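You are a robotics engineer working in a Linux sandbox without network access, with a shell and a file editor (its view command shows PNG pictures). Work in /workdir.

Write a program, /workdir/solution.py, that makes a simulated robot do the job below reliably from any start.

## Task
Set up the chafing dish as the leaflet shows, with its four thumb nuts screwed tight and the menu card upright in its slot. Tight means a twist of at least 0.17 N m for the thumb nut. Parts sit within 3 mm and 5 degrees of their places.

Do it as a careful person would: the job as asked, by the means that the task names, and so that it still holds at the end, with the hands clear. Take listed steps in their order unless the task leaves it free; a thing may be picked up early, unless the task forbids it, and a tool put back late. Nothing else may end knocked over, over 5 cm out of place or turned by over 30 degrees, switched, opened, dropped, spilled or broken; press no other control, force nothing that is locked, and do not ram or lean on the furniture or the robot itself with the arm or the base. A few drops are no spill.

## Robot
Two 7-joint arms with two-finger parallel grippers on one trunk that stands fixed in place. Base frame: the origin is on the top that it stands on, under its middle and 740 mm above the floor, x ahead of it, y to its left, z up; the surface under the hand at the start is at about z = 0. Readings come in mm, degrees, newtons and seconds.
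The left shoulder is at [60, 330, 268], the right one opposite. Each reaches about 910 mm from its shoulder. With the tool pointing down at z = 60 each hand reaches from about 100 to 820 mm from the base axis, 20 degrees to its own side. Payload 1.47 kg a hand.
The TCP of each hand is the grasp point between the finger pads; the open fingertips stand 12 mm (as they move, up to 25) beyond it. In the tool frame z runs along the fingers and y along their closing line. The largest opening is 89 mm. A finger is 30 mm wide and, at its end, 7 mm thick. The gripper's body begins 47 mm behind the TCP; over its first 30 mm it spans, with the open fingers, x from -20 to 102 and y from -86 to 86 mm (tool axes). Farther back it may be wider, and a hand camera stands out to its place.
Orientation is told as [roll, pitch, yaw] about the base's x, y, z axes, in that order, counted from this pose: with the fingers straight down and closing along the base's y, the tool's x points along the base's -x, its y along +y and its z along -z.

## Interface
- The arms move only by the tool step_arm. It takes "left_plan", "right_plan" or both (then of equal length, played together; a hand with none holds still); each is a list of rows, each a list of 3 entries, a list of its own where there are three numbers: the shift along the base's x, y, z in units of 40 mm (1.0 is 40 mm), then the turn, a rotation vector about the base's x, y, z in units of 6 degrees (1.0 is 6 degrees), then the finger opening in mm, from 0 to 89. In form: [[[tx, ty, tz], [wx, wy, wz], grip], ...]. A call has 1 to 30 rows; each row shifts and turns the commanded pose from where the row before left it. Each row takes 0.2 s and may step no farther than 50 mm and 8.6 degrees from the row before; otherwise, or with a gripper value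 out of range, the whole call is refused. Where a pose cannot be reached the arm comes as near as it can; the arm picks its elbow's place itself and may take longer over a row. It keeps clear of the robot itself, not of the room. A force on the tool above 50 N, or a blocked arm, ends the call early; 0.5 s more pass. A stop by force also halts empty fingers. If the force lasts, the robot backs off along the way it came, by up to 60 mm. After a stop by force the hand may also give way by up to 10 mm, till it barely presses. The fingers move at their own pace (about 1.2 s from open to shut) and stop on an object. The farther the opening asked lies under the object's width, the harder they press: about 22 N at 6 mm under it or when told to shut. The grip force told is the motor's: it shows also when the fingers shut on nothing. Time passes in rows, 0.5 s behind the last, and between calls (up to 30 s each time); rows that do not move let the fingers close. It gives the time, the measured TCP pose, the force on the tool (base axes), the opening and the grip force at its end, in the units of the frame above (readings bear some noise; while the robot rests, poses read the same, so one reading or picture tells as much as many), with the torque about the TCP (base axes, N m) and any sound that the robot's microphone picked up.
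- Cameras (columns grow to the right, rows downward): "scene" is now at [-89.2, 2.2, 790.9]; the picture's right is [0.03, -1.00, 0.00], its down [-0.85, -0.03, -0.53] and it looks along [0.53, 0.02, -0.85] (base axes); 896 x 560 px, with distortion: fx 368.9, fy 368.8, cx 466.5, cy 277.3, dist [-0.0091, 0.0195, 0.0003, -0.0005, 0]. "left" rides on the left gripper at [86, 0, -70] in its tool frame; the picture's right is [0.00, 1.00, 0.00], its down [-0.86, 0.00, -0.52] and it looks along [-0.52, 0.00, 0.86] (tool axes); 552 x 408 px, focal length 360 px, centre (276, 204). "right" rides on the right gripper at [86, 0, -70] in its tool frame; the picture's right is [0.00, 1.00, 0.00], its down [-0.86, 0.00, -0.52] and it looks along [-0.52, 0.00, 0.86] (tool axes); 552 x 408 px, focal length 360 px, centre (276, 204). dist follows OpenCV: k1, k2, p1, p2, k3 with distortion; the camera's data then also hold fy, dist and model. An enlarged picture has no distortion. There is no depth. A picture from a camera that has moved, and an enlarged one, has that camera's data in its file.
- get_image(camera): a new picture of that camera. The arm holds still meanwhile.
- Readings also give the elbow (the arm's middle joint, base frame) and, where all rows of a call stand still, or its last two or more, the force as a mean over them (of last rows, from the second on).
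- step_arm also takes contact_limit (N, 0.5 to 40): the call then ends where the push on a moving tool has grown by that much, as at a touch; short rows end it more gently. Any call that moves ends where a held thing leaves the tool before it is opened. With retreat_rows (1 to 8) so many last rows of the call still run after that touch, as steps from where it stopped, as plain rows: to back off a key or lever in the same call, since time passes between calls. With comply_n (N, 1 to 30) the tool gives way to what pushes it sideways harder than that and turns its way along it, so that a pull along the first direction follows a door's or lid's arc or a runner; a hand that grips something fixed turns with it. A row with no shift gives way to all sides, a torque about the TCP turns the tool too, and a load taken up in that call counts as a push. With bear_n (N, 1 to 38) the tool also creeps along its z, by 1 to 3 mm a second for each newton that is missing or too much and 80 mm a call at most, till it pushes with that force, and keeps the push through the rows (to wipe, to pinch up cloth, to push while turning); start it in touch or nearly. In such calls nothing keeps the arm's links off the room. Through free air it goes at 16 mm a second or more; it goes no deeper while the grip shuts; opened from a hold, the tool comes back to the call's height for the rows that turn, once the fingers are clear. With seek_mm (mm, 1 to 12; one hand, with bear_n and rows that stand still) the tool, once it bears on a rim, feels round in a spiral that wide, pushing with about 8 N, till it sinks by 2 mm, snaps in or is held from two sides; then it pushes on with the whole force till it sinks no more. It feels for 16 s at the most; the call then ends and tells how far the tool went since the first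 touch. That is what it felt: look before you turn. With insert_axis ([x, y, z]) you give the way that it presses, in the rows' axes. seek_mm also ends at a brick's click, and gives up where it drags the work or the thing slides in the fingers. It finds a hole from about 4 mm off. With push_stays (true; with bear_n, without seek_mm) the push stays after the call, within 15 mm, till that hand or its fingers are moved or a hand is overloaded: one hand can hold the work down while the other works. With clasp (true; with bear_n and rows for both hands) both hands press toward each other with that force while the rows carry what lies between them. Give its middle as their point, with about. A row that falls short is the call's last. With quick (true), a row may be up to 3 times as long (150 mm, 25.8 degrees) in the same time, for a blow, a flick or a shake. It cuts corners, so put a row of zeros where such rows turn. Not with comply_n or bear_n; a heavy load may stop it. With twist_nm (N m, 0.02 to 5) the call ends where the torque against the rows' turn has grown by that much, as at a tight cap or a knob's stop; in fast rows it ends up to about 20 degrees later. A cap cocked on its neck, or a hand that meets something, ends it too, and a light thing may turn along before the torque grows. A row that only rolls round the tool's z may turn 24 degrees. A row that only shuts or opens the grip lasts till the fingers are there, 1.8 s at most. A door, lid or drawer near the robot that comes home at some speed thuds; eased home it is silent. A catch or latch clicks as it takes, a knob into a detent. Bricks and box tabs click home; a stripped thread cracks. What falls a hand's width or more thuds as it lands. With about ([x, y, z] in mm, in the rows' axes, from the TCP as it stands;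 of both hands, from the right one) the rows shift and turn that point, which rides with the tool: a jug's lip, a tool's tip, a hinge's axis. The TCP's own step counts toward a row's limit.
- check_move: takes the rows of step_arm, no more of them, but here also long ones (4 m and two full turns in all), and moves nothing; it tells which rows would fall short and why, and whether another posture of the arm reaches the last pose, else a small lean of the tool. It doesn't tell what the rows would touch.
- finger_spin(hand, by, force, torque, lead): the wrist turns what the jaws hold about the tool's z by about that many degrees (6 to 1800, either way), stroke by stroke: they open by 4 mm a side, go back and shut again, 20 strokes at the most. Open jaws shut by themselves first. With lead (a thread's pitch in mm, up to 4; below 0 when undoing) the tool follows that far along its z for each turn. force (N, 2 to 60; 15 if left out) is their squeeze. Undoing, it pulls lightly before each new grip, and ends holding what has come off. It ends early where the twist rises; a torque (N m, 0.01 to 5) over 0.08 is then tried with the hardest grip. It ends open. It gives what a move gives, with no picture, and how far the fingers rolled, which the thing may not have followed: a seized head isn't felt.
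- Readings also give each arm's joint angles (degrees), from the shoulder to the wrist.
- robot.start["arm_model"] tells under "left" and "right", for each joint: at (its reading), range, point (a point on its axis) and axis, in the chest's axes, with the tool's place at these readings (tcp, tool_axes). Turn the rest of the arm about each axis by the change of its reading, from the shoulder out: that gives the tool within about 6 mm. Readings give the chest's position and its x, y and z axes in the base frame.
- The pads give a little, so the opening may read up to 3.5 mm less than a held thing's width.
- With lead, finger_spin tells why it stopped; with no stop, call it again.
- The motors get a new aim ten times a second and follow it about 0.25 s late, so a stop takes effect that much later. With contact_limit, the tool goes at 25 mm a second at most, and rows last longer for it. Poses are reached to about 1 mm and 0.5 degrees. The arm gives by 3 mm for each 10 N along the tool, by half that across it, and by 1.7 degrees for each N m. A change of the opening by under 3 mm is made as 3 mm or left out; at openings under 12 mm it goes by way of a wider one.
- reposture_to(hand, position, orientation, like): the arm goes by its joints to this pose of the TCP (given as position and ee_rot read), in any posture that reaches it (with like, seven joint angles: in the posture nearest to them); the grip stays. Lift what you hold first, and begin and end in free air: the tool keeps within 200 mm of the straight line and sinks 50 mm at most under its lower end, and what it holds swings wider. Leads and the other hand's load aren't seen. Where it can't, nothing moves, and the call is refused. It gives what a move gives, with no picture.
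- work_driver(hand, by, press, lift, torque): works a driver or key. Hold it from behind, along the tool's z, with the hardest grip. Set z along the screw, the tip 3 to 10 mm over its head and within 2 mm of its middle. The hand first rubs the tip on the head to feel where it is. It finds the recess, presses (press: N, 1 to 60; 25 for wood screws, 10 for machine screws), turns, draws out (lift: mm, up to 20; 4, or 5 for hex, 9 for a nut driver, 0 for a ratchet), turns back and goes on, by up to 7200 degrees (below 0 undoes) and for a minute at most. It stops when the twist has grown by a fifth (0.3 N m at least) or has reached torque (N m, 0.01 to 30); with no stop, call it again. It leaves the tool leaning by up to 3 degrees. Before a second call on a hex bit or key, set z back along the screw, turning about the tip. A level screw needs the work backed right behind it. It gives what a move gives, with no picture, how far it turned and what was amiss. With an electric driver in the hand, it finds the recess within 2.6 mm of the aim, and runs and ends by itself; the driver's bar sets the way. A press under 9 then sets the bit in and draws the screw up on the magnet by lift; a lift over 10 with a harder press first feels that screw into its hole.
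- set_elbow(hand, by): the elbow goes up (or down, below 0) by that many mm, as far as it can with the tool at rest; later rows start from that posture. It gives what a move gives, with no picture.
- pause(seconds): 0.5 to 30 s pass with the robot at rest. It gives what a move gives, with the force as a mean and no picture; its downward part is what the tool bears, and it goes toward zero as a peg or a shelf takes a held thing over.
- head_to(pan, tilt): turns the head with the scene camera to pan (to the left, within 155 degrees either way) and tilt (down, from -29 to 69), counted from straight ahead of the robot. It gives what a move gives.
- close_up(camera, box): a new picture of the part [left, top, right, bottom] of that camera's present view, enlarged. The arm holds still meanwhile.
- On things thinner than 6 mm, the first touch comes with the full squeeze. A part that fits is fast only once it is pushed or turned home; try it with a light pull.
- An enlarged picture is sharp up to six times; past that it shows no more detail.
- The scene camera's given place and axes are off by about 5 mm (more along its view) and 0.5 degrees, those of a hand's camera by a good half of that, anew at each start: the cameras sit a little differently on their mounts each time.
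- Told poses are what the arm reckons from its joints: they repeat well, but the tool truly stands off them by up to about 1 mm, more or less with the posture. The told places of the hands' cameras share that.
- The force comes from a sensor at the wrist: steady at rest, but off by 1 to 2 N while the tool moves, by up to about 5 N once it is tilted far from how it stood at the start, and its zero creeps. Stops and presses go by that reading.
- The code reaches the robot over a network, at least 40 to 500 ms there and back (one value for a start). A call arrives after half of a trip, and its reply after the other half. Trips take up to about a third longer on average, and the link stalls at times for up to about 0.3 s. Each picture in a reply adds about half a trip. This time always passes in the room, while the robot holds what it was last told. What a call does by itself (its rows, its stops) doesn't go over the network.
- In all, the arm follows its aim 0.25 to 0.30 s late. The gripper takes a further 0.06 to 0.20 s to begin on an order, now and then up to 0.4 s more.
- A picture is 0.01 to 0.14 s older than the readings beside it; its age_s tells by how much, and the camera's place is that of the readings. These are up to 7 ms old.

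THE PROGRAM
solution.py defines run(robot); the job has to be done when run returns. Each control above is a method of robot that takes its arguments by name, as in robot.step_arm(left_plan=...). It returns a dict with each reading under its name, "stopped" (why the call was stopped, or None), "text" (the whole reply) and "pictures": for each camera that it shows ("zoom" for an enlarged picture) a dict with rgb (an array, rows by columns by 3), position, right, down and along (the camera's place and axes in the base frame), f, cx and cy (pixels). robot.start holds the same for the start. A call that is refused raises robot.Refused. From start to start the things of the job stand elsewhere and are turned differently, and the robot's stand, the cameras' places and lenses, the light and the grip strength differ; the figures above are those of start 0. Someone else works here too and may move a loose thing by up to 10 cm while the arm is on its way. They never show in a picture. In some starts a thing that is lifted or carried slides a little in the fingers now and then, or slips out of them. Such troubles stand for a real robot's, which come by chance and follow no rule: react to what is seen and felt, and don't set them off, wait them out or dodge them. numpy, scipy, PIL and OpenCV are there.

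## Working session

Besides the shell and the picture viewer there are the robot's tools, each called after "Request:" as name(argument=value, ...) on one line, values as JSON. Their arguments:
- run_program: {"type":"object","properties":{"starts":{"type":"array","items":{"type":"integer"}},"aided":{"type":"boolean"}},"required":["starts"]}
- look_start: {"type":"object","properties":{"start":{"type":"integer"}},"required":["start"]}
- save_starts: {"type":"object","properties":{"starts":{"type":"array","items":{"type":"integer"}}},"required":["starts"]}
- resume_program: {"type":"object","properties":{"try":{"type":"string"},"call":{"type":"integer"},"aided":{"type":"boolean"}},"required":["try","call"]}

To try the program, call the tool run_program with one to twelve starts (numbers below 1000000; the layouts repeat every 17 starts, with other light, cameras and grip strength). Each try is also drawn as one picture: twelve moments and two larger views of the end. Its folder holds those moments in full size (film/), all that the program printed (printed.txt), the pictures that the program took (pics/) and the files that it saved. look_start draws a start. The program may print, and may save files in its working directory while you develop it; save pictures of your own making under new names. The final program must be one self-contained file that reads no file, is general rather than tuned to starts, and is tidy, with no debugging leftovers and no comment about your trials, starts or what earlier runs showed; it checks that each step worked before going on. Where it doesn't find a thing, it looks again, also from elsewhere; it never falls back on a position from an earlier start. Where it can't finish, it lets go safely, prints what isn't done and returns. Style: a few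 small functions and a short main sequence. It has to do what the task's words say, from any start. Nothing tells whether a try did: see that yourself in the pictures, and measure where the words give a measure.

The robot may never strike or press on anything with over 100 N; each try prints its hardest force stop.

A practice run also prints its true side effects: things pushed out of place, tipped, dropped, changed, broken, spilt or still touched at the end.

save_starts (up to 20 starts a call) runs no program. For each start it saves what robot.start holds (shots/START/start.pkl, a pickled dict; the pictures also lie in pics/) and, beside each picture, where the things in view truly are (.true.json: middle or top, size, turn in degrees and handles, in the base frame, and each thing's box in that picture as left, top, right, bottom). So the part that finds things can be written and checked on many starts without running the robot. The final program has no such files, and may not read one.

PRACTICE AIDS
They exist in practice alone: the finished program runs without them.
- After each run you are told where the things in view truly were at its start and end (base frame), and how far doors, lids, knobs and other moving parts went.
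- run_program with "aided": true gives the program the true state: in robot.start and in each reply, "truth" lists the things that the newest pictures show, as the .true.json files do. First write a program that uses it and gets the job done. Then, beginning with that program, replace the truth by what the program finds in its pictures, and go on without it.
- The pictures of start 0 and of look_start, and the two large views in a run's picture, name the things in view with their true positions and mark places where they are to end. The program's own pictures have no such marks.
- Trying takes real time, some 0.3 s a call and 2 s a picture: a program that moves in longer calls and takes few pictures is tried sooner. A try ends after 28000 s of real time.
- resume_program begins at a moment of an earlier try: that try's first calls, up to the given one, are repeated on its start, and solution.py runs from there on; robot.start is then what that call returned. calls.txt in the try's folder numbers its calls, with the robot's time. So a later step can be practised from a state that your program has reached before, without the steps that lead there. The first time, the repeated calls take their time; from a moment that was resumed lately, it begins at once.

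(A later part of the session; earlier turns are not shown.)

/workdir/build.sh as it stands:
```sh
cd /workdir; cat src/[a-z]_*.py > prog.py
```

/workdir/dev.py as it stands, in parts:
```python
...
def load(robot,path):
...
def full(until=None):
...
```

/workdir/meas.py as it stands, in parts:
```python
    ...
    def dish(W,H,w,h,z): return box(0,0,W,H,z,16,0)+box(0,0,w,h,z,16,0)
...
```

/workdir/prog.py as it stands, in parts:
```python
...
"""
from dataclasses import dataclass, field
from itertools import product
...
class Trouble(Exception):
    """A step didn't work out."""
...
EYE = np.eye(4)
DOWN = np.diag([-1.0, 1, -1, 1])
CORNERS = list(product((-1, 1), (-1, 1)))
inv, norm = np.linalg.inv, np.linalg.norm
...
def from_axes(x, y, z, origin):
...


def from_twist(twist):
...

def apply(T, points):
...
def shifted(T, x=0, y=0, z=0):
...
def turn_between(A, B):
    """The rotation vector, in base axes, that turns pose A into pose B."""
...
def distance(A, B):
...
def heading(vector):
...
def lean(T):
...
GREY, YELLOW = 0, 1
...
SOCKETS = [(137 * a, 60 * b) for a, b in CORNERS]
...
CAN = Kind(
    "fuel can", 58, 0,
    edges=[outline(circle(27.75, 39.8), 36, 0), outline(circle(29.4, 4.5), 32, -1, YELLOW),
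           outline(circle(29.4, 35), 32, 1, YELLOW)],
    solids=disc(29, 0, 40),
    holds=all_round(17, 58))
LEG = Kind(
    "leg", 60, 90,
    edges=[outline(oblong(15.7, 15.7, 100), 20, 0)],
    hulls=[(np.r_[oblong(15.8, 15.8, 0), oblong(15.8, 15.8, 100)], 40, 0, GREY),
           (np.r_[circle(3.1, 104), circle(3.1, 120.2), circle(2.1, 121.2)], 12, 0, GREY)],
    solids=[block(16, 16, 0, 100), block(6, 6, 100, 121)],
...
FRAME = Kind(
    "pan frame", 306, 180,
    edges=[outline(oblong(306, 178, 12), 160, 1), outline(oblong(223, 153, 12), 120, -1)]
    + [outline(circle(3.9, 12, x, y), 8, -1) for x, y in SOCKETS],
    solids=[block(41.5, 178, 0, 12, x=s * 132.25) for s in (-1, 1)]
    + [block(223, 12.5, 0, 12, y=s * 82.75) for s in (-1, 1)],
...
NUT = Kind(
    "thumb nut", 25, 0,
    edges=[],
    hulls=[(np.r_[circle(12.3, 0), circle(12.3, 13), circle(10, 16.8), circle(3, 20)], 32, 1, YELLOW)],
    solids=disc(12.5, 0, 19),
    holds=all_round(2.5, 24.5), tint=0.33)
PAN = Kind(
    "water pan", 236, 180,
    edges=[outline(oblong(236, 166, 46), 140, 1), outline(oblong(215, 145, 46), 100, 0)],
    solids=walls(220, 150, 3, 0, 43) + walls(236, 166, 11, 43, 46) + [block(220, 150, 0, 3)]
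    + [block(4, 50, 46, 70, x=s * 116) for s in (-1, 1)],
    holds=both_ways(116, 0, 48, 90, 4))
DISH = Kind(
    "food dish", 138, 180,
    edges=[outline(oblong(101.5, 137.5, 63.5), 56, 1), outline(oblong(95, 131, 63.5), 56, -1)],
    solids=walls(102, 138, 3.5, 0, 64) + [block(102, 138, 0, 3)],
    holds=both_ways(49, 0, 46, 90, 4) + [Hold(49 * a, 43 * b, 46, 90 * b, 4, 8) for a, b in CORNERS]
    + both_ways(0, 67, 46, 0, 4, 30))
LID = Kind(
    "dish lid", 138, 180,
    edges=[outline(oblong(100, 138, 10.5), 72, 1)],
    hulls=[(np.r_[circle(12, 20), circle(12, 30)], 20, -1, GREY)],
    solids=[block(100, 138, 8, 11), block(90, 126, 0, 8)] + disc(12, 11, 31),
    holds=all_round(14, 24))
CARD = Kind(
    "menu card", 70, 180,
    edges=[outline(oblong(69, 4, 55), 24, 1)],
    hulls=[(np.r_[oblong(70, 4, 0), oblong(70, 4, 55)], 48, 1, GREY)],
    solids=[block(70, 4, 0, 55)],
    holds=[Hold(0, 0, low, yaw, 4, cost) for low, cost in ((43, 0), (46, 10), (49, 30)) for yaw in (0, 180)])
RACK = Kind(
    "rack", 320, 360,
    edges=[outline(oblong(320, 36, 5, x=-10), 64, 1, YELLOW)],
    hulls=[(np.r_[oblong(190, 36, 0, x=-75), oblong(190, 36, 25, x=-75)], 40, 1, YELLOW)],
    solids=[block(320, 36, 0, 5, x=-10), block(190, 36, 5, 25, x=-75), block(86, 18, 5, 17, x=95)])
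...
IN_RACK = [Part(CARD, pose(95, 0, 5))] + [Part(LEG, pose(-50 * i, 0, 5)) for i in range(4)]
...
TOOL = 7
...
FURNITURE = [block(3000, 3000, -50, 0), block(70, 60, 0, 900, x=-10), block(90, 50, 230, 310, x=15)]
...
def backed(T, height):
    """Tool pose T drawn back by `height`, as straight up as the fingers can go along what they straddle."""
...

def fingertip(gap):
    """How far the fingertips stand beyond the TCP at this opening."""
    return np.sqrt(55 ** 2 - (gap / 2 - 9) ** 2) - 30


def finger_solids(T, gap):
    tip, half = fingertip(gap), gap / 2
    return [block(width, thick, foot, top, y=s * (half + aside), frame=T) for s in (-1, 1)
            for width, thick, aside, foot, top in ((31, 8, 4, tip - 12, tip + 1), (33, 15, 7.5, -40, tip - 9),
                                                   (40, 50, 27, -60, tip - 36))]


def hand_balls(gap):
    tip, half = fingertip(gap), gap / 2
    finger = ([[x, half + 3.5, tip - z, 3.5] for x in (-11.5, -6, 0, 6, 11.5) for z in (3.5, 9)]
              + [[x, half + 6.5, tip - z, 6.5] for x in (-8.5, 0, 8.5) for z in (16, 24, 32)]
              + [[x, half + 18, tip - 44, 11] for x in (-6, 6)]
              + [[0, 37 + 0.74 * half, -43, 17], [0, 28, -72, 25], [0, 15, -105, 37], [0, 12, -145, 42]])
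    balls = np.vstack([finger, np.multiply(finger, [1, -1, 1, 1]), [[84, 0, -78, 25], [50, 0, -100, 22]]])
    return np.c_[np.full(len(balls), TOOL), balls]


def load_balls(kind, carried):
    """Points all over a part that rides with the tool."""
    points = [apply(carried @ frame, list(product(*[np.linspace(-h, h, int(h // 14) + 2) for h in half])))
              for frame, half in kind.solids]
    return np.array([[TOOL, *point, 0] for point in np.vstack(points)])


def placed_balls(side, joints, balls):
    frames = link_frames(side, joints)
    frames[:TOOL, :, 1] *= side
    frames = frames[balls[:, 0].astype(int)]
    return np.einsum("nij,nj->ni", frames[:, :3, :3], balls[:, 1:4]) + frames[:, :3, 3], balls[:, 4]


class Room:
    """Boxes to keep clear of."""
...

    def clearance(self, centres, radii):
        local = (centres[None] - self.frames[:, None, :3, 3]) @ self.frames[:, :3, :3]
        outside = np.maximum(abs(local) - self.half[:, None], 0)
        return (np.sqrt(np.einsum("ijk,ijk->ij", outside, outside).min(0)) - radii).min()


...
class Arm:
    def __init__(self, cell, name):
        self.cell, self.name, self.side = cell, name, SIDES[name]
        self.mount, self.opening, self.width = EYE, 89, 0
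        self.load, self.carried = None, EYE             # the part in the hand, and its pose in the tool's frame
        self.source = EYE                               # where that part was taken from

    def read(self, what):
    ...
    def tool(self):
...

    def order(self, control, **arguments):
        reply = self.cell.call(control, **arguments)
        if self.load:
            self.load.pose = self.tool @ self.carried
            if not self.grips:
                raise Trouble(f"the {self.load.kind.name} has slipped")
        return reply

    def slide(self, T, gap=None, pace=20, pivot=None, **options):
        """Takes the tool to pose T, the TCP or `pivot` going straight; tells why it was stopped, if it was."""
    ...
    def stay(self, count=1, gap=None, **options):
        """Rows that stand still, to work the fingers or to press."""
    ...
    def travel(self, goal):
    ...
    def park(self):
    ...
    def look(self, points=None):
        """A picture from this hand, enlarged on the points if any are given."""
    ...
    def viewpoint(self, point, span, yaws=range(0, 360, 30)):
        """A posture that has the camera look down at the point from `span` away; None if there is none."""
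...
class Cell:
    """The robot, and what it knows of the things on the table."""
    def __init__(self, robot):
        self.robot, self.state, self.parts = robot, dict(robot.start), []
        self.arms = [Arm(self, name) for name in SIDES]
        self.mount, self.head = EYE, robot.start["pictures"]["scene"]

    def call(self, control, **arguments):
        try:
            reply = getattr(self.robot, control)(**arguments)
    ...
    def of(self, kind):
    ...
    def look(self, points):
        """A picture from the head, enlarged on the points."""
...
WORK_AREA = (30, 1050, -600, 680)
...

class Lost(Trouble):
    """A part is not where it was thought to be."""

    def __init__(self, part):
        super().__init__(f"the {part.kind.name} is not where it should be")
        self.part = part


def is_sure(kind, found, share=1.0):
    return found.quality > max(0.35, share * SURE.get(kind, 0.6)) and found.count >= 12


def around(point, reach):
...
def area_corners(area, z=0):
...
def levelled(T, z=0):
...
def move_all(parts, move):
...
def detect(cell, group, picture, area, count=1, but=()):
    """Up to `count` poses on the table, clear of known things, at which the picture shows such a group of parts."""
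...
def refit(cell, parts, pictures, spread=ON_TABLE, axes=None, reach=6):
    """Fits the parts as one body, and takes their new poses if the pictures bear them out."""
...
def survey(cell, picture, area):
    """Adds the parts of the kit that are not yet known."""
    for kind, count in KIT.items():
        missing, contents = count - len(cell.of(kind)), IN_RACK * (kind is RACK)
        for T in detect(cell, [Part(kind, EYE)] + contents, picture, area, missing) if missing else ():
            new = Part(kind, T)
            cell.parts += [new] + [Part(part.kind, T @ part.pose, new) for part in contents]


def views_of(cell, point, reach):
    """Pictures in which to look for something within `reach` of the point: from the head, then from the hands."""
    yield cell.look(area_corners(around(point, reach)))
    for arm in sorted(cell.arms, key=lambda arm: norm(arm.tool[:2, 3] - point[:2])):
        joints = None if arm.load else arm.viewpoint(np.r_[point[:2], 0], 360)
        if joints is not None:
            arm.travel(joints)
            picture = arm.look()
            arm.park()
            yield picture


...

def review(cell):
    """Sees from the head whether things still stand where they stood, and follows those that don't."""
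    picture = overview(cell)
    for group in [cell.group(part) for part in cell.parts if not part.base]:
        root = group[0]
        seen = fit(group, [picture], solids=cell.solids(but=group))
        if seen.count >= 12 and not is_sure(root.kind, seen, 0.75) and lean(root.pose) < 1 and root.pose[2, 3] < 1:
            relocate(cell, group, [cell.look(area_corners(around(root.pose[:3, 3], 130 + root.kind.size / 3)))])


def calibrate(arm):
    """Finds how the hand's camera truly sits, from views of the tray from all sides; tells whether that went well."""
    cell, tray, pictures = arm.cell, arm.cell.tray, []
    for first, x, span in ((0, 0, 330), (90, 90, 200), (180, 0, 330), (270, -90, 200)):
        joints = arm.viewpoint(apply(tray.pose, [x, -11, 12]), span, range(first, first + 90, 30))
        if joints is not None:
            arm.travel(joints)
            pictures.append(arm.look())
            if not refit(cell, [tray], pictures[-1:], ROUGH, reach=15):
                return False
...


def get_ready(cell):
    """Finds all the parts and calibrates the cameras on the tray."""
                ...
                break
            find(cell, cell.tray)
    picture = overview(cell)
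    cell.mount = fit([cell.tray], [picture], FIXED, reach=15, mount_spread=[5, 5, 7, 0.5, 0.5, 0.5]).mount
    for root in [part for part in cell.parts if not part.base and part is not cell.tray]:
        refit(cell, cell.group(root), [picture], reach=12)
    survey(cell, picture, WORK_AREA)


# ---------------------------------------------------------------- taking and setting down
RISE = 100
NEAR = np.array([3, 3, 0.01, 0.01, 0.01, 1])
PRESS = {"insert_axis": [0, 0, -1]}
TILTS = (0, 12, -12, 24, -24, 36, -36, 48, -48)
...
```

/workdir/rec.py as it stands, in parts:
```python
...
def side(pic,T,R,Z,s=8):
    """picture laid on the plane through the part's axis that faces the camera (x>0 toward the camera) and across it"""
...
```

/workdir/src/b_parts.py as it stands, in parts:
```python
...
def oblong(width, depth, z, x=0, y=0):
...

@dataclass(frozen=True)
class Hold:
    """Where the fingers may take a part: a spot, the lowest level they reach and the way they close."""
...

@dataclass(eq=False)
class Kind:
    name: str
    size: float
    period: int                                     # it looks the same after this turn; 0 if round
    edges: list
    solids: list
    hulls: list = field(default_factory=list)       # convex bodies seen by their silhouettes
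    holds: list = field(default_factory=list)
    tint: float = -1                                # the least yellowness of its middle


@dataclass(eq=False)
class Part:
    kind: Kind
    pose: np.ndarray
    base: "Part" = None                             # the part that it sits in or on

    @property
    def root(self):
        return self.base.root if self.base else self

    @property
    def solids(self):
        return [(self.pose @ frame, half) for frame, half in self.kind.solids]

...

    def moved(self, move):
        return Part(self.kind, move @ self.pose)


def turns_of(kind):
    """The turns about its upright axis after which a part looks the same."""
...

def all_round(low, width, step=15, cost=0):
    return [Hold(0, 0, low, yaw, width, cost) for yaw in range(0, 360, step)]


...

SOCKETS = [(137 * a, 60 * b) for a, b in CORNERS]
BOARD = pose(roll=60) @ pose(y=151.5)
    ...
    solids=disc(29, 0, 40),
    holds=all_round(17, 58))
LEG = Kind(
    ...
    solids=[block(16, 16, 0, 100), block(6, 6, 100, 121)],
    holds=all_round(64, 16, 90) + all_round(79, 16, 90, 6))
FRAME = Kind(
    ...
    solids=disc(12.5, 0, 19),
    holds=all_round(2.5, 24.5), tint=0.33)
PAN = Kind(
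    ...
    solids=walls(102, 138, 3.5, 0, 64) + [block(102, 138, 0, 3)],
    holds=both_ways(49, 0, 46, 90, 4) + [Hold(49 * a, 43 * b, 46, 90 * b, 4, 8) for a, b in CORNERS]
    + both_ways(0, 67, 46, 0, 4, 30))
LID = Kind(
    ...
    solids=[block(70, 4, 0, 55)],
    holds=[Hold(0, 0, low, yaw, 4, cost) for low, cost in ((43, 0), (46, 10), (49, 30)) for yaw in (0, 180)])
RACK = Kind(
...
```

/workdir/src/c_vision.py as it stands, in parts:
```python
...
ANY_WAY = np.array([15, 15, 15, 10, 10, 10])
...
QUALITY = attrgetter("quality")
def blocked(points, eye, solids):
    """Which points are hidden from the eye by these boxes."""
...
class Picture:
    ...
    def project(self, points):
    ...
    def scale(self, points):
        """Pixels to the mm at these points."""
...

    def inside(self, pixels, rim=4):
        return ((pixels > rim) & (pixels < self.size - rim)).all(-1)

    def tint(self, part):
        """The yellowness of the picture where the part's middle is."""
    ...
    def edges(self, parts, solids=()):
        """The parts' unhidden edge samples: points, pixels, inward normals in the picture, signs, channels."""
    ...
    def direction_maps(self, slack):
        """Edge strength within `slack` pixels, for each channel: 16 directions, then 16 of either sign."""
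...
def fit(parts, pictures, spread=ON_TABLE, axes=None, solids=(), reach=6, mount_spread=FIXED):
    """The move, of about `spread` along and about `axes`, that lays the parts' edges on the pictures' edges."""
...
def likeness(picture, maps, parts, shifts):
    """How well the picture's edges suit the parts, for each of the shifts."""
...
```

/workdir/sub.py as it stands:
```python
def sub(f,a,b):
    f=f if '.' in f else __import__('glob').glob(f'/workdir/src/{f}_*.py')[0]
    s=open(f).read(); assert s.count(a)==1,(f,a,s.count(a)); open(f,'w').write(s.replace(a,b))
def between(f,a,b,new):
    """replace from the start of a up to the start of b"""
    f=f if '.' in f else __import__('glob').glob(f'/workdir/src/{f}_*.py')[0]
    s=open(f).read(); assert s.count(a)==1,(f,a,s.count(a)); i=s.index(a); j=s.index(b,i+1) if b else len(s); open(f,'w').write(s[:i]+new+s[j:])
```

```bash
cd /workdir && cp -r src src_ctx5a && python - <<'E'
from sub import *
# ---- parts
between('b','@dataclass(frozen=True)\nclass Hold','@dataclass(eq=False)\nclass Kind','''@dataclass(eq=False)
class Hold:
    """A way to take a part: the tool's pose in the part's frame, and the width between the pads."""
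    grasp: np.ndarray
    width: float
    cost: float


''')
between('b','    holds: list = field','@dataclass(eq=False)\nclass Part','''    holds: list = field(default_factory=list)
    topples: int = 40                               # the most that it may lean after a fall
    tint: float = -1                                # the least yellowness of its middle

    @property
    def box(self):
        """The middle and the half sizes of a box round it."""
        corners = Part(self, EYE).corners
        return (corners.min(0) + corners.max(0)) / 2, np.ptp(corners, axis=0) / 2

    @property
    def span(self):
        return 2 * norm(self.box[1])


''')
sub('b','''    base: "Part" = None                             # the part that it sits in or on
''','''    base: "Part" = None                             # the part that it sits in or on
    lost: bool = False
''')
sub('b','''    def moved(self, move):''','''    @property
    def middle(self):
        return apply(self.pose, self.kind.box[0])

    def moved(self, move):''')
between('b','def all_round(','SOCKETS =','''def fingertip(gap):
    """How far the fingertips stand beyond the TCP at this opening."""
    return np.sqrt(55 ** 2 - (gap / 2 - 9) ** 2) - 30


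def pad_reach(tilt):
    """How far a tilted pad reaches under its middle."""
    return 15 * (abs(np.cos(np.radians(tilt))) + abs(np.sin(np.radians(tilt))))


def hold_at(pads, width, cost):
    return Hold(pads @ DOWN @ pose(z=15 - fingertip(width)), width, cost)


def from_above(x, y, low, yaw, width, cost=0):
    """Holds at several tilts, in which the fingers reach down to the level `low`."""
    return [hold_at(pose(x, y, low + pad_reach(tilt), yaw, tilt), width, cost + 0.8 * abs(tilt))
            for tilt in range(-48, 49, 12)]


def all_round(low, width, step=15, cost=0):
    return [hold for yaw in range(0, 360, step) for hold in from_above(0, 0, low, yaw, width, cost)]


def both_ways(x, y, low, yaw, width, cost=0):
    return [hold for s in (-1, 1) for flip in (0, 180) for hold in from_above(s * x, s * y, low, yaw + flip, width, cost)]


def slanted(levels, tilt, width):
    """Holds that keep the fingers off the table when the part lies on its +x side."""
    return [hold_at(pose(min(0, width / 2 - 1 - pad_reach(tilt)), 0, z, 0, tilt + more) @ pose(yaw=flip), width,
                    45 + 4 * i + abs(more) / 2)
            for i, z in enumerate(levels) for more in (0, -8, 8) for flip in (0, 180)]


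''')
sub('b','holds=all_round(17, 58))','holds=all_round(17, 58) + slanted([4], -135, 58), topples=180)')
sub('b','all_round(79, 16, 90, 6))','all_round(79, 16, 90, 6) + slanted([80, 95, 62], -45, 16), topples=120)')
sub('b','holds=all_round(2.5, 24.5), tint=0.33)','holds=all_round(2.5, 24.5) + slanted([18], -45, 24.5) + slanted([-2.5], -135, 24.5), topples=180, tint=0.33)')
sub('b','''both_ways(49, 0, 46, 90, 4) + [Hold(49 * a, 43 * b, 46, 90 * b, 4, 8) for a, b in CORNERS]
    + both_ways(0, 67, 46, 0, 4, 30))''','''both_ways(49, 0, 46, 90, 4) + both_ways(0, 67, 46, 0, 4, 30)
    + [hold for a, b in CORNERS for hold in from_above(49 * a, 43 * b, 46, 90 * b, 4, 8)])''')
sub('b','''[Hold(0, 0, low, yaw, 4, cost) for low, cost in ((43, 0), (46, 10), (49, 30)) for yaw in (0, 180)])''','''all_round(43, 4, 180) + all_round(46, 4, 180, 10) + all_round(49, 4, 180, 30))''')
between('d','def fingertip(','def finger_solids','')
between('d','def load_balls(','def placed_balls','''def points_in(solids):
    return np.vstack([apply(frame, list(product(*[np.linspace(-h, h, int(h // 14) + 2) for h in half])))
                      for frame, half in solids])


def load_balls(kind, carried):
    """Points all over a part that rides with the tool."""
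    return np.array([[TOOL, *point, 0] for point in points_in(Part(kind, carried).solids)])


''')
sub('d','def clearance(self, centres, radii):','def clearance(self, centres, radii=0):')
# ---- vision
sub('c','''    def inside(self, pixels''','''    def sightline(self, pixel, levels):
        """The points at these levels that show at the pixel."""
        ray = self.pose[:3, :3] @ np.r_[(pixel - self.centre) / self.f, 1]
        return self.pose[:3, 3] + np.outer((levels - self.pose[2, 3]) / ray[2], ray)

    def inside(self, pixels''')
open('src/c_vision.py','a').write('''def attitudes(kind):
    """Turns that cover the ways in which a fallen part may lie."""
    step = np.clip(1500 / kind.span, 8, 20)
    for tilt in np.linspace(0, kind.topples, round(kind.topples / step) + 1):
        spins = kind.period if kind.topples < 90 or not tilt else 0
        for towards in np.linspace(0, 360, int(360 * np.sin(np.radians(tilt)) / step) + 1, endpoint=False):
            for spin in np.arange(0, spins or 1, step):
                yield pose(yaw=towards, pitch=tilt) @ pose(yaw=spin)


def search_anyhow(kind, pictures, point, count=16):
    """The likeliest poses of a part that lies anyhow on the first picture's line of sight to the point."""
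    first, step, centred = pictures[0], max(2.2, kind.span / 30), pose(*-kind.box[0])
    along = first.sightline(first.project(point), np.arange(5, 190, 0.8 * step)) - point
    across = step * np.array(list(product(range(-10, 11), repeat=2))) @ first.pose[:3, :2].T
    maps = [picture.direction_maps(np.clip(0.8 * step * picture.scale(point), 1, 12)) for picture in pictures]
    found, best = [], []
    for turn in attitudes(kind):
        part = Part(kind, pose(*point) @ turn @ centred)
        shifts = (across[np.argsort(likeness(first, maps[0], [part], across))[-10:], None] + along).reshape(-1, 3)
        score = sum(likeness(picture, one, [part], shifts) for picture, one in zip(pictures, maps))
        score *= part.corners[:, 2].min() + shifts[:, 2] > -1.5 * step
        found.append((score.max(), shifted(part.pose, *shifts[score.argmax()])))
    for _, T in sorted(found, key=lambda pair: -pair[0])[:20 * count]:
        corners = Part(kind, T).corners
        if len(best) < count and all(abs(corners - Part(kind, other).corners).max() > 2.5 * step for other in best):
            best.append(T)
    return best


def differences(before, after):
    """Where two pictures from the same place differ."""
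    grey = np.log((after.channels[GREY] + 20) / (before.channels[GREY] + 20))
    change = abs(grey - np.median(grey)) + 2 * abs(after.channels[YELLOW] - before.channels[YELLOW])
    return cv2.GaussianBlur(change, (0, 0), 1.5) > 0.2


''')
# ---- robot
sub('e','''        self.source = EYE                               # where that part was taken from
''','')
sub('e','''        self.mount, self.head = EYE, robot.start["pictures"]["scene"]
''','''        self.mount, self.head = EYE, robot.start["pictures"]["scene"]
        self.before = None                              # the last picture of the table with nothing amiss
        self.spots = []                                 # the loose parts as they stood at first
''')
# ---- finding
between('f','class Lost(','def is_sure','''def missing(part):
    """Notes that the part has to be looked for, and gives the trouble to raise."""
    part.lost = True
    return Trouble(f"the {part.kind.name} is not where it should be")


''')
sub('f','''        missing, contents = count - len(cell.of(kind)), IN_RACK * (kind is RACK)
        for T in detect(cell, [Part(kind, EYE)] + contents, picture, area, missing) if missing else ():''','''        wanted, contents = count - len(cell.of(kind)), IN_RACK * (kind is RACK)
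        for T in detect(cell, [Part(kind, EYE)] + contents, picture, area, wanted) if wanted else ():''')
between('f','def views_of(','def calibrate(','''def hand_views(cell, point, span):
    """Pictures of the point from up to three sides, by the hands' cameras."""
    pictures, sides = [], [0, 120, 240]
    for arm in sorted(cell.arms, key=lambda arm: norm(arm.tool[:2, 3] - point[:2])):
        for first in sides * (len(pictures) < 2):
            joints = arm.viewpoint(point, span, range(first, first + 90, 30))
            if joints is not None:
                arm.travel(joints)
                pictures.append(arm.look())
        arm.park()
    return pictures


def relocate(cell, root, pictures):
    """Looks for a part, and all that is on it, that may have been moved along the table; tells whether it was found."""
    group = cell.group(root)
    upright = [part.moved(inv(root.pose)) for part in group]
    for picture in pictures:
        for T in detect(cell, upright, picture, around(root.pose[:3, 3], 130), but=group):
            turn = min(turns_of(root.kind), key=lambda yaw: norm(turn_between(T @ pose(yaw=yaw), root.pose)))
            move_all(group, T @ pose(yaw=turn) @ inv(root.pose))
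            root.lost = False
            return True
    return False


def could_lie(cell, part, known):
    """Whether the part would rest on something at its pose, and not be inside one of the known things."""
    room = Room(FURNITURE[:1] + cell.solids(but=[known]))
    return (room.clearance(np.array([frame[:3, 3] for frame, _ in part.solids] + [part.middle])) > 0
            and room.clearance(points_in(part.solids)) < 8
            and all(norm(other.middle - part.middle) > 10 for other in cell.of(part.kind) if other is not known))


def make_out(cell, part, point):
    """How a part that the head sees near the point lies, and how surely; None if it is not there."""
    kind, solids, found = part.kind, cell.solids(but=[part]), []
    head = cell.look(point + oblong(1.6 * kind.span + 60, 1.6 * kind.span + 60, 0))
    pictures = hand_views(cell, point, 210 + 0.6 * kind.span) or [head]
    for T in search_anyhow(kind, [head] + pictures, point):
        result = fit([Part(kind, T)], pictures, ANY_WAY, solids=solids, reach=4 + kind.span / 40)
        seen = Part(kind, result.move @ T)
        if is_sure(kind, result, 0.8) and could_lie(cell, seen, part) and pictures[0].tint(seen) > kind.tint:
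            found.append((result.quality, seen.pose))
    return max(found, key=lambda pair: pair[0], default=None)


def changed_places(cell, part, picture):
    """The points, nearest to the part's last place first, at which the head sees something new of about its size."""
    patches = cv2.morphologyEx(differences(cell.before, picture).astype("u1"), cv2.MORPH_CLOSE, np.ones((13, 13)))
    points, eye = [], picture.pose[:3, 3]
    for left, top, width, height, area in cv2.connectedComponentsWithStats(patches)[2][1:]:
        line = picture.sightline(np.array([left + width / 2, top + height / 2]), np.arange(10, 180, 5))
        shown = ~blocked(line, eye, picture.fingers + cell.solids(but=[part]))
        if shown.any() and area > 30 and np.hypot(width, height) > 0.25 * part.kind.span * picture.scale(line[0]):
            points.append(line[shown][0])
    return sorted(points, key=lambda point: norm(point[:2] - part.middle[:2]))


def at_rest(kind, T):
    """A seen pose made exact: level if it stands on the table, with its x down if it is slim and has toppled."""
    if lean(T) < 4 and abs(T[2, 3]) < 4:
        return levelled(T)
    if lean(T) > 30 and kind.topples > 90:
        return pose(*T[:3, 3], heading(T[:3, 2]), lean(T))
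    return T


def find(cell, part, picture):
    """Finds a part that has fallen or been moved, with the help of the head's picture; tells whether it was found."""
    found = []
    if part.kind.holds:
        for point in changed_places(cell, part, picture)[:4] + [part.middle]:
            found += filter(None, [make_out(cell, part, point)])
            if any(quality > 0.6 for quality, _ in found):
                break
    if found:
        carried = [other for other in cell.parts if other is part or other.base is part]
        move_all(carried, at_rest(part.kind, max(found, key=lambda pair: pair[0])[1]) @ inv(part.pose))
        part.base, part.lost = None, False
        return True
    point = np.r_[part.pose[:2, 3], 0]
    return not part.base and (relocate(cell, part, [cell.look(area_corners(around(point, 130 + part.kind.size / 3)))])
                              or relocate(cell, part, hand_views(cell, point, 380)))


def overview(cell):
    for arm in cell.arms:
        arm.park()
    return cell.look(area_corners((120, 950, -520, 560)))


def looks_moved(cell, part, picture, changed):
    """Whether the picture has changed where the part was, and no longer shows it there."""
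    group = [part] if part.base else cell.group(part)
    pixels = picture.edges([part], cell.solids(but=[part]))[1]
    pixels = pixels[picture.inside(pixels)].astype(int)
    if len(pixels) < 12 or changed[pixels[:, 1], pixels[:, 0]].mean() < 0.25:
        return False
    seen = max((fit(group, [picture], NEAR, solids=cell.solids(but=group), reach=r) for r in (2.5, 6)), key=QUALITY)
    return not is_sure(part.kind, seen, 0.75)


def review(cell, handled=()):
    """Sees from the head whether things still are where they were, and finds those that aren't."""
    picture = overview(cell)
    changed = differences(cell.before, picture)
    for part in sorted(cell.parts, key=lambda part: (part.base is not None, -part.kind.size)):
        in_stand = part.base and part.root is cell.tray
        if part.lost or not in_stand and looks_moved(cell, part, picture, changed):
            if not find(cell, part, picture) and part.lost:
                raise Trouble(f"the {part.kind.name} can't be found")
    cell.before = picture


''')
sub('f','def review(cell, handled=()):','def review(cell):')
sub('f','''            find(cell, cell.tray)
''','''            find(cell, cell.tray, None)
''')
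sub('f','''        refit(cell, cell.group(root), [picture], reach=12)
    survey(cell, picture, WORK_AREA)
''','''        refit(cell, cell.group(root), [picture], reach=12)
    survey(cell, picture, WORK_AREA)
    cell.before, cell.spots = picture, [part.moved(EYE) for part in cell.parts if part.kind.holds and not part.base]
''')
sub('c','ROUGH = ','NEAR = np.array([3, 3, 0.01, 0.01, 0.01, 1])\nROUGH = ')
E
cat > src/g_handling.py <<'E'
# ---------------------------------------------------------------- taking and setting down

RISE = 100
PRESS = {"insert_axis": [0, 0, -1]}
ASIDE = ((0, 0), (0, 0), (1.2, 0.5), (-1.2, -0.5), (-0.5, 1.2), (0.5, -1.2))


@dataclass
class Seat:
    """Where a part belongs on its base, and how deep it goes in."""
    kind: Kind
    base: Part
    local: np.ndarray
    depth: float
    slack: float                                    # a touch higher than this over the seat is on its rim

    @property
    def pose(self):
        return self.base.pose @ self.local


@dataclass
class Plan:
    cost: float
    arm: Arm
    part: Part
    hold: Hold
    joints: np.ndarray


def plan_move(cell, parts, goal, rise, holds=None):
    """The easiest way to take one of these parts that also serves to set it down at `goal`; None if there is none."""
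    kind, best, known = parts[0].kind, None, {}
    rooms = {arm: arm.room() for arm in cell.arms}

    def access(arm, T, gap, height):
        key = arm, gap, (T.round(2) + 0.0).tobytes()
        if key not in known:
            known[key] = arm.access(T, gap, height, rooms[arm])
        return known[key]

    for hold, arm, part in product(sorted(holds or kind.holds, key=attrgetter("cost")), cell.arms, parts):
        if best and hold.cost >= best.cost:
            break
        take = access(arm, part.pose @ hold.grasp, hold.width + 14, RISE)
        for turn in turns_of(kind) if take else ():
            put = access(arm, goal @ pose(yaw=turn) @ hold.grasp, hold.width + 8, rise)
            if put:
                cost = hold.cost + take.cost + put.cost + abs(take.joints - put.joints).max() / 40
                if not best or cost < best.cost:
                    best = Plan(cost, arm, part, hold, take.joints)
    return best


def glide(arm, T, **options):
    stopped = arm.slide(T, **options)
    if stopped:
        raise Trouble(f"the {arm.name} hand was stopped: {stopped}")


def settle(arm, goal, slack):
    """Takes the load to pose `goal`, within `slack` if it can; the last small steps are halved, as they overshoot."""
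    glide(arm, goal @ inv(arm.carried), contact_limit=8)
    for _ in range(4):
        miss, turn = goal[:3, 3] - arm.load.pose[:3, 3], turn_between(arm.load.pose, goal)
        turn *= abs(turn) > 110 * slack / max(arm.load.kind.size, 80)
        if norm(miss[:2]) < slack and not turn.any():
            break
        middle = pose(*arm.load.pose[:3, 3])
        glide(arm, middle @ from_twist(0.55 * np.r_[miss[:2], 0, turn]) @ inv(middle) @ arm.tool)


def finger_axes(arm):
    """Upright axes at the pads, with y along the closing line."""
    line = arm.tool[:3, 1]
    ahead = np.cross(line, [0, 0, 1]) / norm(line[:2])
    return from_axes(ahead, line, np.cross(ahead, line), apply(arm.tool, [0, 0, 12]))


def check_load(arm):
    """Sees whether the part still lies in the fingers as it did, and if not, how it lies now."""
    part, axes, pictures = arm.load, finger_axes(arm), [arm.look(arm.load.corners)]
    solids, small = arm.cell.solids(but=[part]), part.kind.size < 100
    best = fit([part], pictures, np.full(6, 0.1), solids=solids, reach=2)
    best.quality += 0.1 * small
    slips = product((0, 10, 20, 30, 40), [0], (0, -12, 12)) if small else product([0], (0, -6, 6), (0, -7, 7, -16, 16))
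    for sunk, roll, pitch in slips:
        slip = axes @ pose(0, 0, -sunk, 0, pitch, roll) @ inv(axes)
        found = fit([part.moved(slip)], pictures, [1.5, 0.3, 5, 3, 6, 2], axes, solids, 8)
        found.move = found.move @ slip
        best = max(best, found, key=QUALITY)
        if best.quality > 0.72:
            break
    if not is_sure(part.kind, best, 0.9):
        raise Trouble(f"it can't be seen how the {part.kind.name} lies in the fingers")
    part.pose = best.move @ part.pose
    arm.carried = inv(arm.tool) @ part.pose


def approach(plan):
    """Brings the open fingers down round the part, following it by eye."""
    arm, part, hold = plan.arm, plan.part, plan.hold
    tips = apply(part.pose @ hold.grasp, oblong(30, 0, fingertip(hold.width)))
    height = min(part.corners[:, 2].max() - tips[:, 2].min() + 10, RISE - 20)
    arm.travel(plan.joints)
    arm.stay(gap=max(hold.width + 30, 70))
    for _ in range(4):
        if not refit(arm.cell, [part], [arm.look(part.corners)], reach=12):
            break
        target = backed(part.pose @ hold.grasp, height)
        if distance(arm.tool, target) < 3:
            return glide(arm, part.pose @ hold.grasp, contact_limit=6)
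        glide(arm, target, gap=hold.width + 14, contact_limit=10 if lean(part.pose) > 1 else None)
    raise missing(part)


def lift(arm):
    """Lifts the load straight up till it is free of what is round it."""
    (middle, half), room = arm.load.kind.box, arm.room()
    points = points_in([(arm.load.pose @ pose(*middle), half)])
    height = next((z for z in range(35, 150, 15) if room.clearance(points + [0, 0, z]) > 12), 150)
    glide(arm, shifted(arm.tool, z=height), pace=12, contact_limit=30)


def pick(plan):
    arm, part = plan.arm, plan.part
    plan.hold.cost += 12
    approach(plan)
    arm.stay(gap=0)
    arm.width = plan.hold.width
    spread = [2, 2, 0.01, 0.5, 0.05, 2] if lean(part.pose) < 1 else [2, 2, 1, 3, 1, 3]
    if not (refit(arm.cell, [part], [arm.look(part.corners)], spread, finger_axes(arm), 4) and arm.grips):
        raise missing(part)
    plan.hold.cost -= 12
    arm.load, arm.carried, part.base = part, inv(arm.tool) @ part.pose, None
    lift(arm)


def reared(arm, T):
    """The posture that holds the load at pose T with its free end up, which eases the grip; None if there is none."""
    room, grip = arm.room(), pose(*(T @ inv(arm.carried))[:3, 3])
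    axis = np.cross(T[:3, 3] - grip[:3, 3], [0, 0, 1])
    for angle in (65, 50, 35):
        turn = grip @ from_twist(np.r_[0, 0, 0, angle * axis / norm(axis)]) @ inv(grip)
        way = arm.access(shifted(turn @ T @ inv(arm.carried), z=25), arm.width, 0, room)
        if way:
            return way.joints


def way_over(arm, goal, rise):
    """The handiest of the load's like turns for coming down to `goal`, and the posture for it; None if there is none."""
    room, ways = arm.room(), []
    for turn in turns_of(arm.load.kind):
        way = arm.access(goal @ pose(yaw=turn) @ inv(arm.carried), arm.width + 8, rise, room)
        if way:
            ways.append((way.cost + abs(way.joints - arm.joints).max() / 40, turn, way.joints))
    return min(ways, key=lambda way: way[0])[1:] if ways else None


def carry(arm, goal, rise):
    """Takes the load to `rise` over `goal`; tells by which turn it will sit there."""
    way = way_over(arm, goal, rise)
    if not way:
        raise Trouble(f"the {arm.load.kind.name} can't be set down as it is held")
    turn, joints = way
    if arm.load.kind is FRAME and norm((arm.load.pose - goal)[:2, 3]) > 100:
        level = goal[2, 3] + rise
        for via in [reared(arm, levelled(T, level)) for T in (arm.load.pose, goal @ pose(yaw=turn))]:
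            if via is not None:
                arm.travel(via)
    arm.travel(joints)
    return turn


def sight(arm, base, picture):
    """Corrects the place of the stand by how the picture shows this part of it, or one beneath."""
    if arm.load:
        picture.fingers += [(frame, half + 4) for frame, half in arm.load.solids]
    while not (found := refit(arm.cell, [base], [picture], NEAR)):
        if not base.base:
            raise missing(base)
        base = base.base
    move_all([part for part in arm.cell.group(base) if part is not base], found.move)
    base.root.lost = False


def hover(arm, seat, aside):
    """Brings the load, by eye, to just over its seat; tells by which turn it will sit there."""
    turn = carry(arm, seat.pose, seat.depth + 60)
    for height, slack in ((18, 2), (5, 0.4)):
        sight(arm, seat.base, arm.look())
        check_load(arm)
        settle(arm, shifted(seat.pose @ pose(yaw=turn), *aside, seat.depth + height), slack)
    return turn


def lower(arm, level, limit=6):
    """Lowers the load till it touches; tells how far over `level` it then is."""
    arm.slide(shifted(arm.tool, z=level - 4 - arm.load.pose[2, 3]), pace=3, contact_limit=limit)
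    return arm.load.pose[2, 3] - level


def insert(arm, seat):
    """Lowers the load into its seat, feeling for the way in if it lands on the rim."""
    level = seat.pose[2, 3]
    if lower(arm, level) > seat.slack and lower(arm, level) > seat.slack:
        arm.stay(10, bear_n=8, seek_mm=3, **PRESS)
        if lower(arm, level) > seat.slack:
            raise Trouble(f"the {seat.kind.name} doesn't go in")


def withdraw(arm):
    """Opens the fingers and draws them back."""
    arm.load = None
    arm.stay(gap=max(arm.opening, arm.read("finger_gap") + 9))
    glide(arm, backed(arm.tool, 25), pace=8)
    glide(arm, backed(arm.tool, RISE - 25), gap=max(arm.opening, 50))


def still_holds(arm):
    """After a mishap: lets the fingers shut, and tells whether the load is still between them."""
    part, arm.load = arm.load, None
    arm.stay(6)
    if arm.read("finger_gap") > 2:
        arm.load, arm.width = part, float(arm.read("finger_gap"))
    else:
        part.pose, part.lost = levelled(part.pose), True
    return arm.load is not None


def deliver(arm, seat, enter=insert):
    """Brings the load into its seat, trying afresh if it slides or lands on the rim; tells by which turn it sits."""
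    cell = arm.cell
    for aside in ASIDE:
        try:
            turn = hover(arm, seat, aside)
            enter(arm, seat)
            return turn
        except Trouble as trouble:
            if not still_holds(arm):
                raise
            print(f"Trying again: {trouble}")
        glide(arm, shifted(arm.tool, z=max(10, seat.pose[2, 3] + seat.depth + 60 - arm.load.pose[2, 3])), pace=8)
        if cell.tray.lost:
            relocate(cell, cell.tray, [arm.look(), cell.look(area_corners(around(cell.tray.middle, 240)))])
    raise Trouble(f"the {seat.kind.name} can't be brought into its seat")


def free_spots(cell, part, turn=EYE):
    """Poses, nearest first, at which the part has room on the table where something as large has stood."""
    room = Room(FURNITURE[1:] + cell.solids(but=[part]))
    turned = Part(part.kind, turn @ pose(*-part.kind.box[0]))
    for spot in sorted(cell.spots, key=lambda spot: norm(spot.middle - part.middle)):
        placed = turned.moved(shifted(spot.pose, z=-turned.corners[:, 2].min()))
        if spot.kind.size >= part.kind.size and room.clearance(points_in(placed.solids)) > 10:
            yield placed.pose


def set_down(arm, goals):
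    """Puts the load on the table at the first of the poses that the arm can reach, or else on what is under it."""
    part, goal = arm.load, next((T for T in goals if way_over(arm, T, 60)), None)
    if goal is not None:
        carry(arm, goal, 60)
    lower(arm, -30)
    withdraw(arm)
    part.lost = True


def clear_hands(cell):
    """Frees the hands of what they hold and takes them away from things."""
    for arm in cell.arms:
        if arm.load and still_holds(arm):
            set_down(arm, free_spots(cell, arm.load))
        if arm.room().clearance(*placed_balls(arm.side, arm.joints, hand_balls(arm.opening))) < 20:
            withdraw(arm)
        arm.park()


def relay(cell, part, seat):
    """Takes a part that lies awkwardly to a pose on the table from which it can be brought to its seat."""
    rooms = [(arm, arm.room()) for arm in cell.arms]
    holds = [hold for hold in part.kind.holds
             if any(arm.access(part.pose @ hold.grasp, hold.width + 14, RISE, room) for arm, room in rooms)]
    turns = [EYE] + [pose(yaw=yaw, pitch=90) for yaw in range(0, 360, 45) if part.kind.topples > 90]
    for goal in [T for turn in turns for T in list(free_spots(cell, part, turn))[:3]] if holds else ():
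        plan = plan_move(cell, [part], goal, 60, holds)
        if plan and plan_move(cell, [Part(part.kind, goal)], seat.pose, seat.depth + 60):
            pick(plan)
            return set_down(plan.arm, [goal])
    raise Trouble(f"the {part.kind.name} lies where it can't be taken")


E
cat > src/h_steps.py <<'E'
# ---------------------------------------------------------------- the steps

TIGHT = 0.27
SLOT = pose(0, -102, 12)


def loose_parts(cell, kind):
    """The parts of this kind that are still to be seated; one that has been disturbed goes first."""
    loose = [part for part in cell.of(kind) if part.root is not cell.tray]
    astray = [part for part in loose if not part.base and (part.pose[2, 3] > 1 or lean(part.pose) > 1)]
    return astray[:1] or loose


def fetch(cell, seat):
    """Takes up a part for the seat; tells which arm has it."""
    for _ in range(3):
        parts = loose_parts(cell, seat.kind)
        if not parts:
            raise Trouble(f"a {seat.kind.name} is missing")
        plan = plan_move(cell, parts, seat.pose, seat.depth + 60)
        if plan:
            pick(plan)
            return plan.arm
        relay(cell, parts[0], seat)
        review(cell)
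    raise Trouble(f"no {seat.kind.name} can be brought to its place")


def lies_in(part, seat, slack, tilt=4):
    """Whether the part lies in the seat, within this many mm and degrees."""
    turns = [turn_between(seat.pose @ pose(yaw=yaw), part.pose) for yaw in turns_of(part.kind)]
    return distance(part.pose, seat.pose) < slack and min(map(norm, turns)) < tilt + 7.5 * (not part.kind.period)


def play(kind):
    """How far from its seat a part may seem to be: those that the seat doesn't centre are held to less."""
    return 2.3 if kind in (DISH, LID) else 4.5


def note_seated(part, seat):
    turn = min(turns_of(part.kind), key=lambda yaw: norm(turn_between(seat.pose @ pose(yaw=yaw), part.pose)))
    part.pose = levelled(part.pose, seat.pose[2, 3]) if part.kind in (DISH, LID) else seat.pose @ pose(yaw=turn)
    part.base, part.lost = seat.base, False


def inspect(arm, seat, part, turn=0):
    """Sees that the part sits in its seat, and notes it as seated."""
    picture = arm.look()
    sight(arm, seat.base, picture)
    part.pose = seat.pose @ pose(yaw=turn)
    if not (refit(arm.cell, [part], [picture], [3, 3, 0.5, 0.3, 0.3, 3]) and lies_in(part, seat, play(part.kind))):
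        raise missing(part)
    note_seated(part, seat)


def put_part(cell, seat):
    for part in loose_parts(cell, seat.kind):
        if lies_in(part, seat, play(part.kind)):
            return note_seated(part, seat)
    arm = fetch(cell, seat)
    part, turn = arm.load, deliver(arm, seat)
    part.lost = True
    withdraw(arm)
    inspect(arm, seat, part, turn)


def spin_tight(arm, seat):
    """Spins the nut between the fingers down its stud till it is tight."""
    upright = from_above(0, 0, 5, 0, 24.5)[4].grasp
    for _ in range(6):
        reply = arm.order("finger_spin", hand=arm.name, by=1080, force=15, torque=TIGHT, lead=1)
        arm.opening = float(arm.read("finger_gap"))
        if "torque asked" in (reply["stopped"] or ""):
            return
        level = max(arm.tool[2, 3], (seat.pose @ upright)[2, 3])
        glide(arm, pose(*seat.pose[:2, 3], level, heading(-arm.tool[:3, 0])) @ DOWN)
    raise Trouble("the thumb nut doesn't get tight")


def put_nut(cell, seat):
    start = Seat(NUT, seat.base, seat.local @ pose(z=5), 4, 2.5)
    nut, arm = next((nut for nut in loose_parts(cell, NUT) if lies_in(nut, start, 8, 10)), None), None
    if not nut:
        arm = fetch(cell, start)
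        nut = arm.load
        deliver(arm, start)
        arm.load, nut.lost = None, True
        if lean(arm.tool @ DOWN) > 3:
            withdraw(arm)
            arm.park()
            arm = None
    if not arm:
        nut.pose = levelled(start.pose, np.clip(nut.pose[2, 3], seat.pose[2, 3], start.pose[2, 3]))
        plan = plan_move(cell, [nut], nut.pose, RISE, [hold for hold in NUT.holds if lean(hold.grasp @ DOWN) < 1])
        if not plan:
            raise Trouble("the thumb nut can't be reached from straight above")
        approach(plan)
        arm = plan.arm
    spin_tight(arm, seat)
    withdraw(arm)
    inspect(arm, seat, nut)


def beside_slot(cell, y, z, gap):
    """Brings a hand to the slot's side of the stand, the fingers' narrow sides at y and their tips at z on the tray."""
    ways = []
    for arm, tilt in product(cell.arms, (0, 8, -8)):
        local = pose(0, y, z, 90, tilt) @ DOWN @ pose(x=15.5, z=-fingertip(gap))
        way = arm.access(cell.tray.pose @ local, gap, 60, arm.room())
        if way:
            ways.append((way.cost + abs(tilt) + 10 * arm.parked, arm, local, way.joints))
    if not ways:
        raise Trouble("the slot's side of the stand can't be reached")
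    _, arm, local, joints = min(ways, key=lambda way: way[0])
    for other in cell.arms:
        if other is not arm:
            other.park()
    arm.travel(joints)
    arm.stay(gap=gap)
    sight(arm, cell.tray, arm.look())
    glide(arm, cell.tray.pose @ local, contact_limit=4)
    return arm


def along_tray(arm, y):
    return shifted(arm.tool, *y * arm.cell.tray.pose[:3, 1])


def leaning_seat(cell):
    """The seat in which the card is wedged in the slot, leaning out for the hand to clear the frame; None if none."""
    ways = []
    for angle in (15, 17, 19):
        sunk = (4.8 - 4 * np.cos(np.radians(angle))) / np.sin(np.radians(angle))
        local = SLOT @ pose(y=-2.4, z=12, roll=angle) @ pose(y=2, z=-sunk)
        seat = Seat(CARD, cell.tray, shifted(local, y=0.7), sunk, 1)
        plan = plan_move(cell, cell.of(CARD), shifted(seat.pose, *cell.tray.pose[:3, 1]), seat.depth + 60)
        if plan and plan.cost < 38:
            ways.append((plan.cost + angle, seat))
    return min(ways, key=lambda way: way[0])[1] if ways else None


def nudge_stand(cell, by):
    """Pushes the stand a little away from its slot's side."""
    arm = beside_slot(cell, -118, 4, 60)
    glide(arm, along_tray(arm, 6 + by), pace=4, contact_limit=40)
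    move_all(cell.group(cell.tray), pose(*by * cell.tray.pose[:3, 1]))
    glide(arm, along_tray(arm, -8))
    withdraw(arm)
    sight(arm, cell.tray, arm.look())
    review(cell)


def wedge(arm, seat):
    """Lowers the leaning card into the slot's mouth."""
    if lower(arm, seat.pose[2, 3], 3) > seat.slack:
        arm.slide(along_tray(arm, -2), pace=0.5, bear_n=3, **PRESS)


def put_card(cell, seat):
    """Leans the card into the slot's mouth, as the frame leaves the hand no room over it, then pushes it upright."""
    card = cell.of(CARD)[0]
    if not lies_in(card, seat, 15, 30):
        while not (leaning := leaning_seat(cell)):
            if lean(card.pose) > 30 or cell.nudged >= 40:
                raise Trouble("the menu card can't be brought to its slot")
            cell.nudged += 20
            nudge_stand(cell, 20)
        arm = fetch(cell, leaning)
        deliver(arm, leaning, wedge)
        card.lost = True
        withdraw(arm)
    arm = beside_slot(cell, -126, 60, 20)
    arm.slide(along_tray(arm, 21), pace=1.5, contact_limit=3)
    glide(arm, along_tray(arm, -5))
    card.pose = seat.pose
    glide(arm, shifted(arm.tool, z=25))
    glide(arm, along_tray(arm, 18))
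    arm.slide(shifted(arm.tool, z=-22), pace=2, contact_limit=4)
    withdraw(arm)
    inspect(arm, seat, card)


E
cat > src/i_job.py <<'E'
# ---------------------------------------------------------------- the job

def steps(cell):
    """The seats of each of the leaflet's steps, in its order."""
    tray, frame, pan = cell.tray, cell.of(FRAME)[0], cell.of(PAN)[0]
    yield [Seat(CAN, tray, pose(x, 0, 12), 12, 6) for x in (-55, 55)]
    yield [Seat(LEG, tray, pose(x, y, 12), 22, 5) for x, y in SOCKETS]
    yield [Seat(FRAME, tray, pose(z=112), 21, 7)]
    yield [Seat(NUT, frame, pose(x, y, 12), 9, 7.5) for x, y in SOCKETS]
    yield [Seat(PAN, frame, pose(z=-31), 43, 12)]
    yield [Seat(DISH, pan, pose(x, 0, 3), 67, 12) for x in (-53, 53)]
    yield [Seat(LID, pan, inv(pan.pose) @ dish.pose @ pose(z=56), 8, 3.5) for dish in cell.of(DISH)]
    yield [Seat(CARD, tray, SLOT, 12, 2)]


def open_seats(cell):
    """The seats that are not yet filled, in the leaflet's order and the farthest first."""
    for seats in steps(cell):
        for seat in sorted(seats, key=lambda seat: -norm(seat.pose[:2, 3])):
            if not any(part.base is seat.base and distance(part.pose, seat.pose) < 10 for part in cell.of(seat.kind)):
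                yield seat


def fill(cell, seat):
    """Gets a part into the seat, starting afresh after each mishap."""
    put = {NUT: put_nut, CARD: put_card}.get(seat.kind, put_part)
    for _ in range(7):
        try:
            clear_hands(cell)
            review(cell)
            return put(cell, seat)
        except Trouble as trouble:
            print(f"Trying again: {trouble}")
    raise Trouble(f"the {seat.kind.name} couldn't be seated")


def run(robot):
    cell = Cell(robot)
    try:
        get_ready(cell)
        while seat := next(open_seats(cell), None):
            fill(cell, seat)
    except Trouble as trouble:
        print(f"Not done: {trouble}")
    with suppress(Trouble):
        clear_hands(cell)
E
python - <<'E'
from sub import *
sub('a','from dataclasses','from contextlib import suppress\nfrom dataclasses')
sub('e','''        self.spots = [] ''','''        self.nudged = 0                                 # how far the stand has been pushed
        self.spots = [] ''')
sub('e','''    def order(self, control, **arguments):
        reply = self.cell.call(control, **arguments)''','''    def order(self, control, **arguments):
        reply = self.cell.call(control, **{name: value for name, value in arguments.items() if value is not None})''')
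E
sh build.sh; python -c "import prog; print([(k.name,round(k.span),len(k.holds),len(list(prog.attitudes(k)))) for k in (prog.CAN,prog.LEG,prog.NUT,prog.FRAME,prog.PAN,prog.DISH,prog.LID,prog.CARD)])"
```

```text
[('fuel can', 93, 222, 164), ('leg', 123, 90, 238), ('thumb nut', 41, 228, 108), ('pan frame', 354, 72, 2139), ('water pan', 297, 36, 2139), ('food dish', 183, 108, 2024), ('dish lid', 173, 216, 1806), ('menu card', 89, 54, 253)]
```

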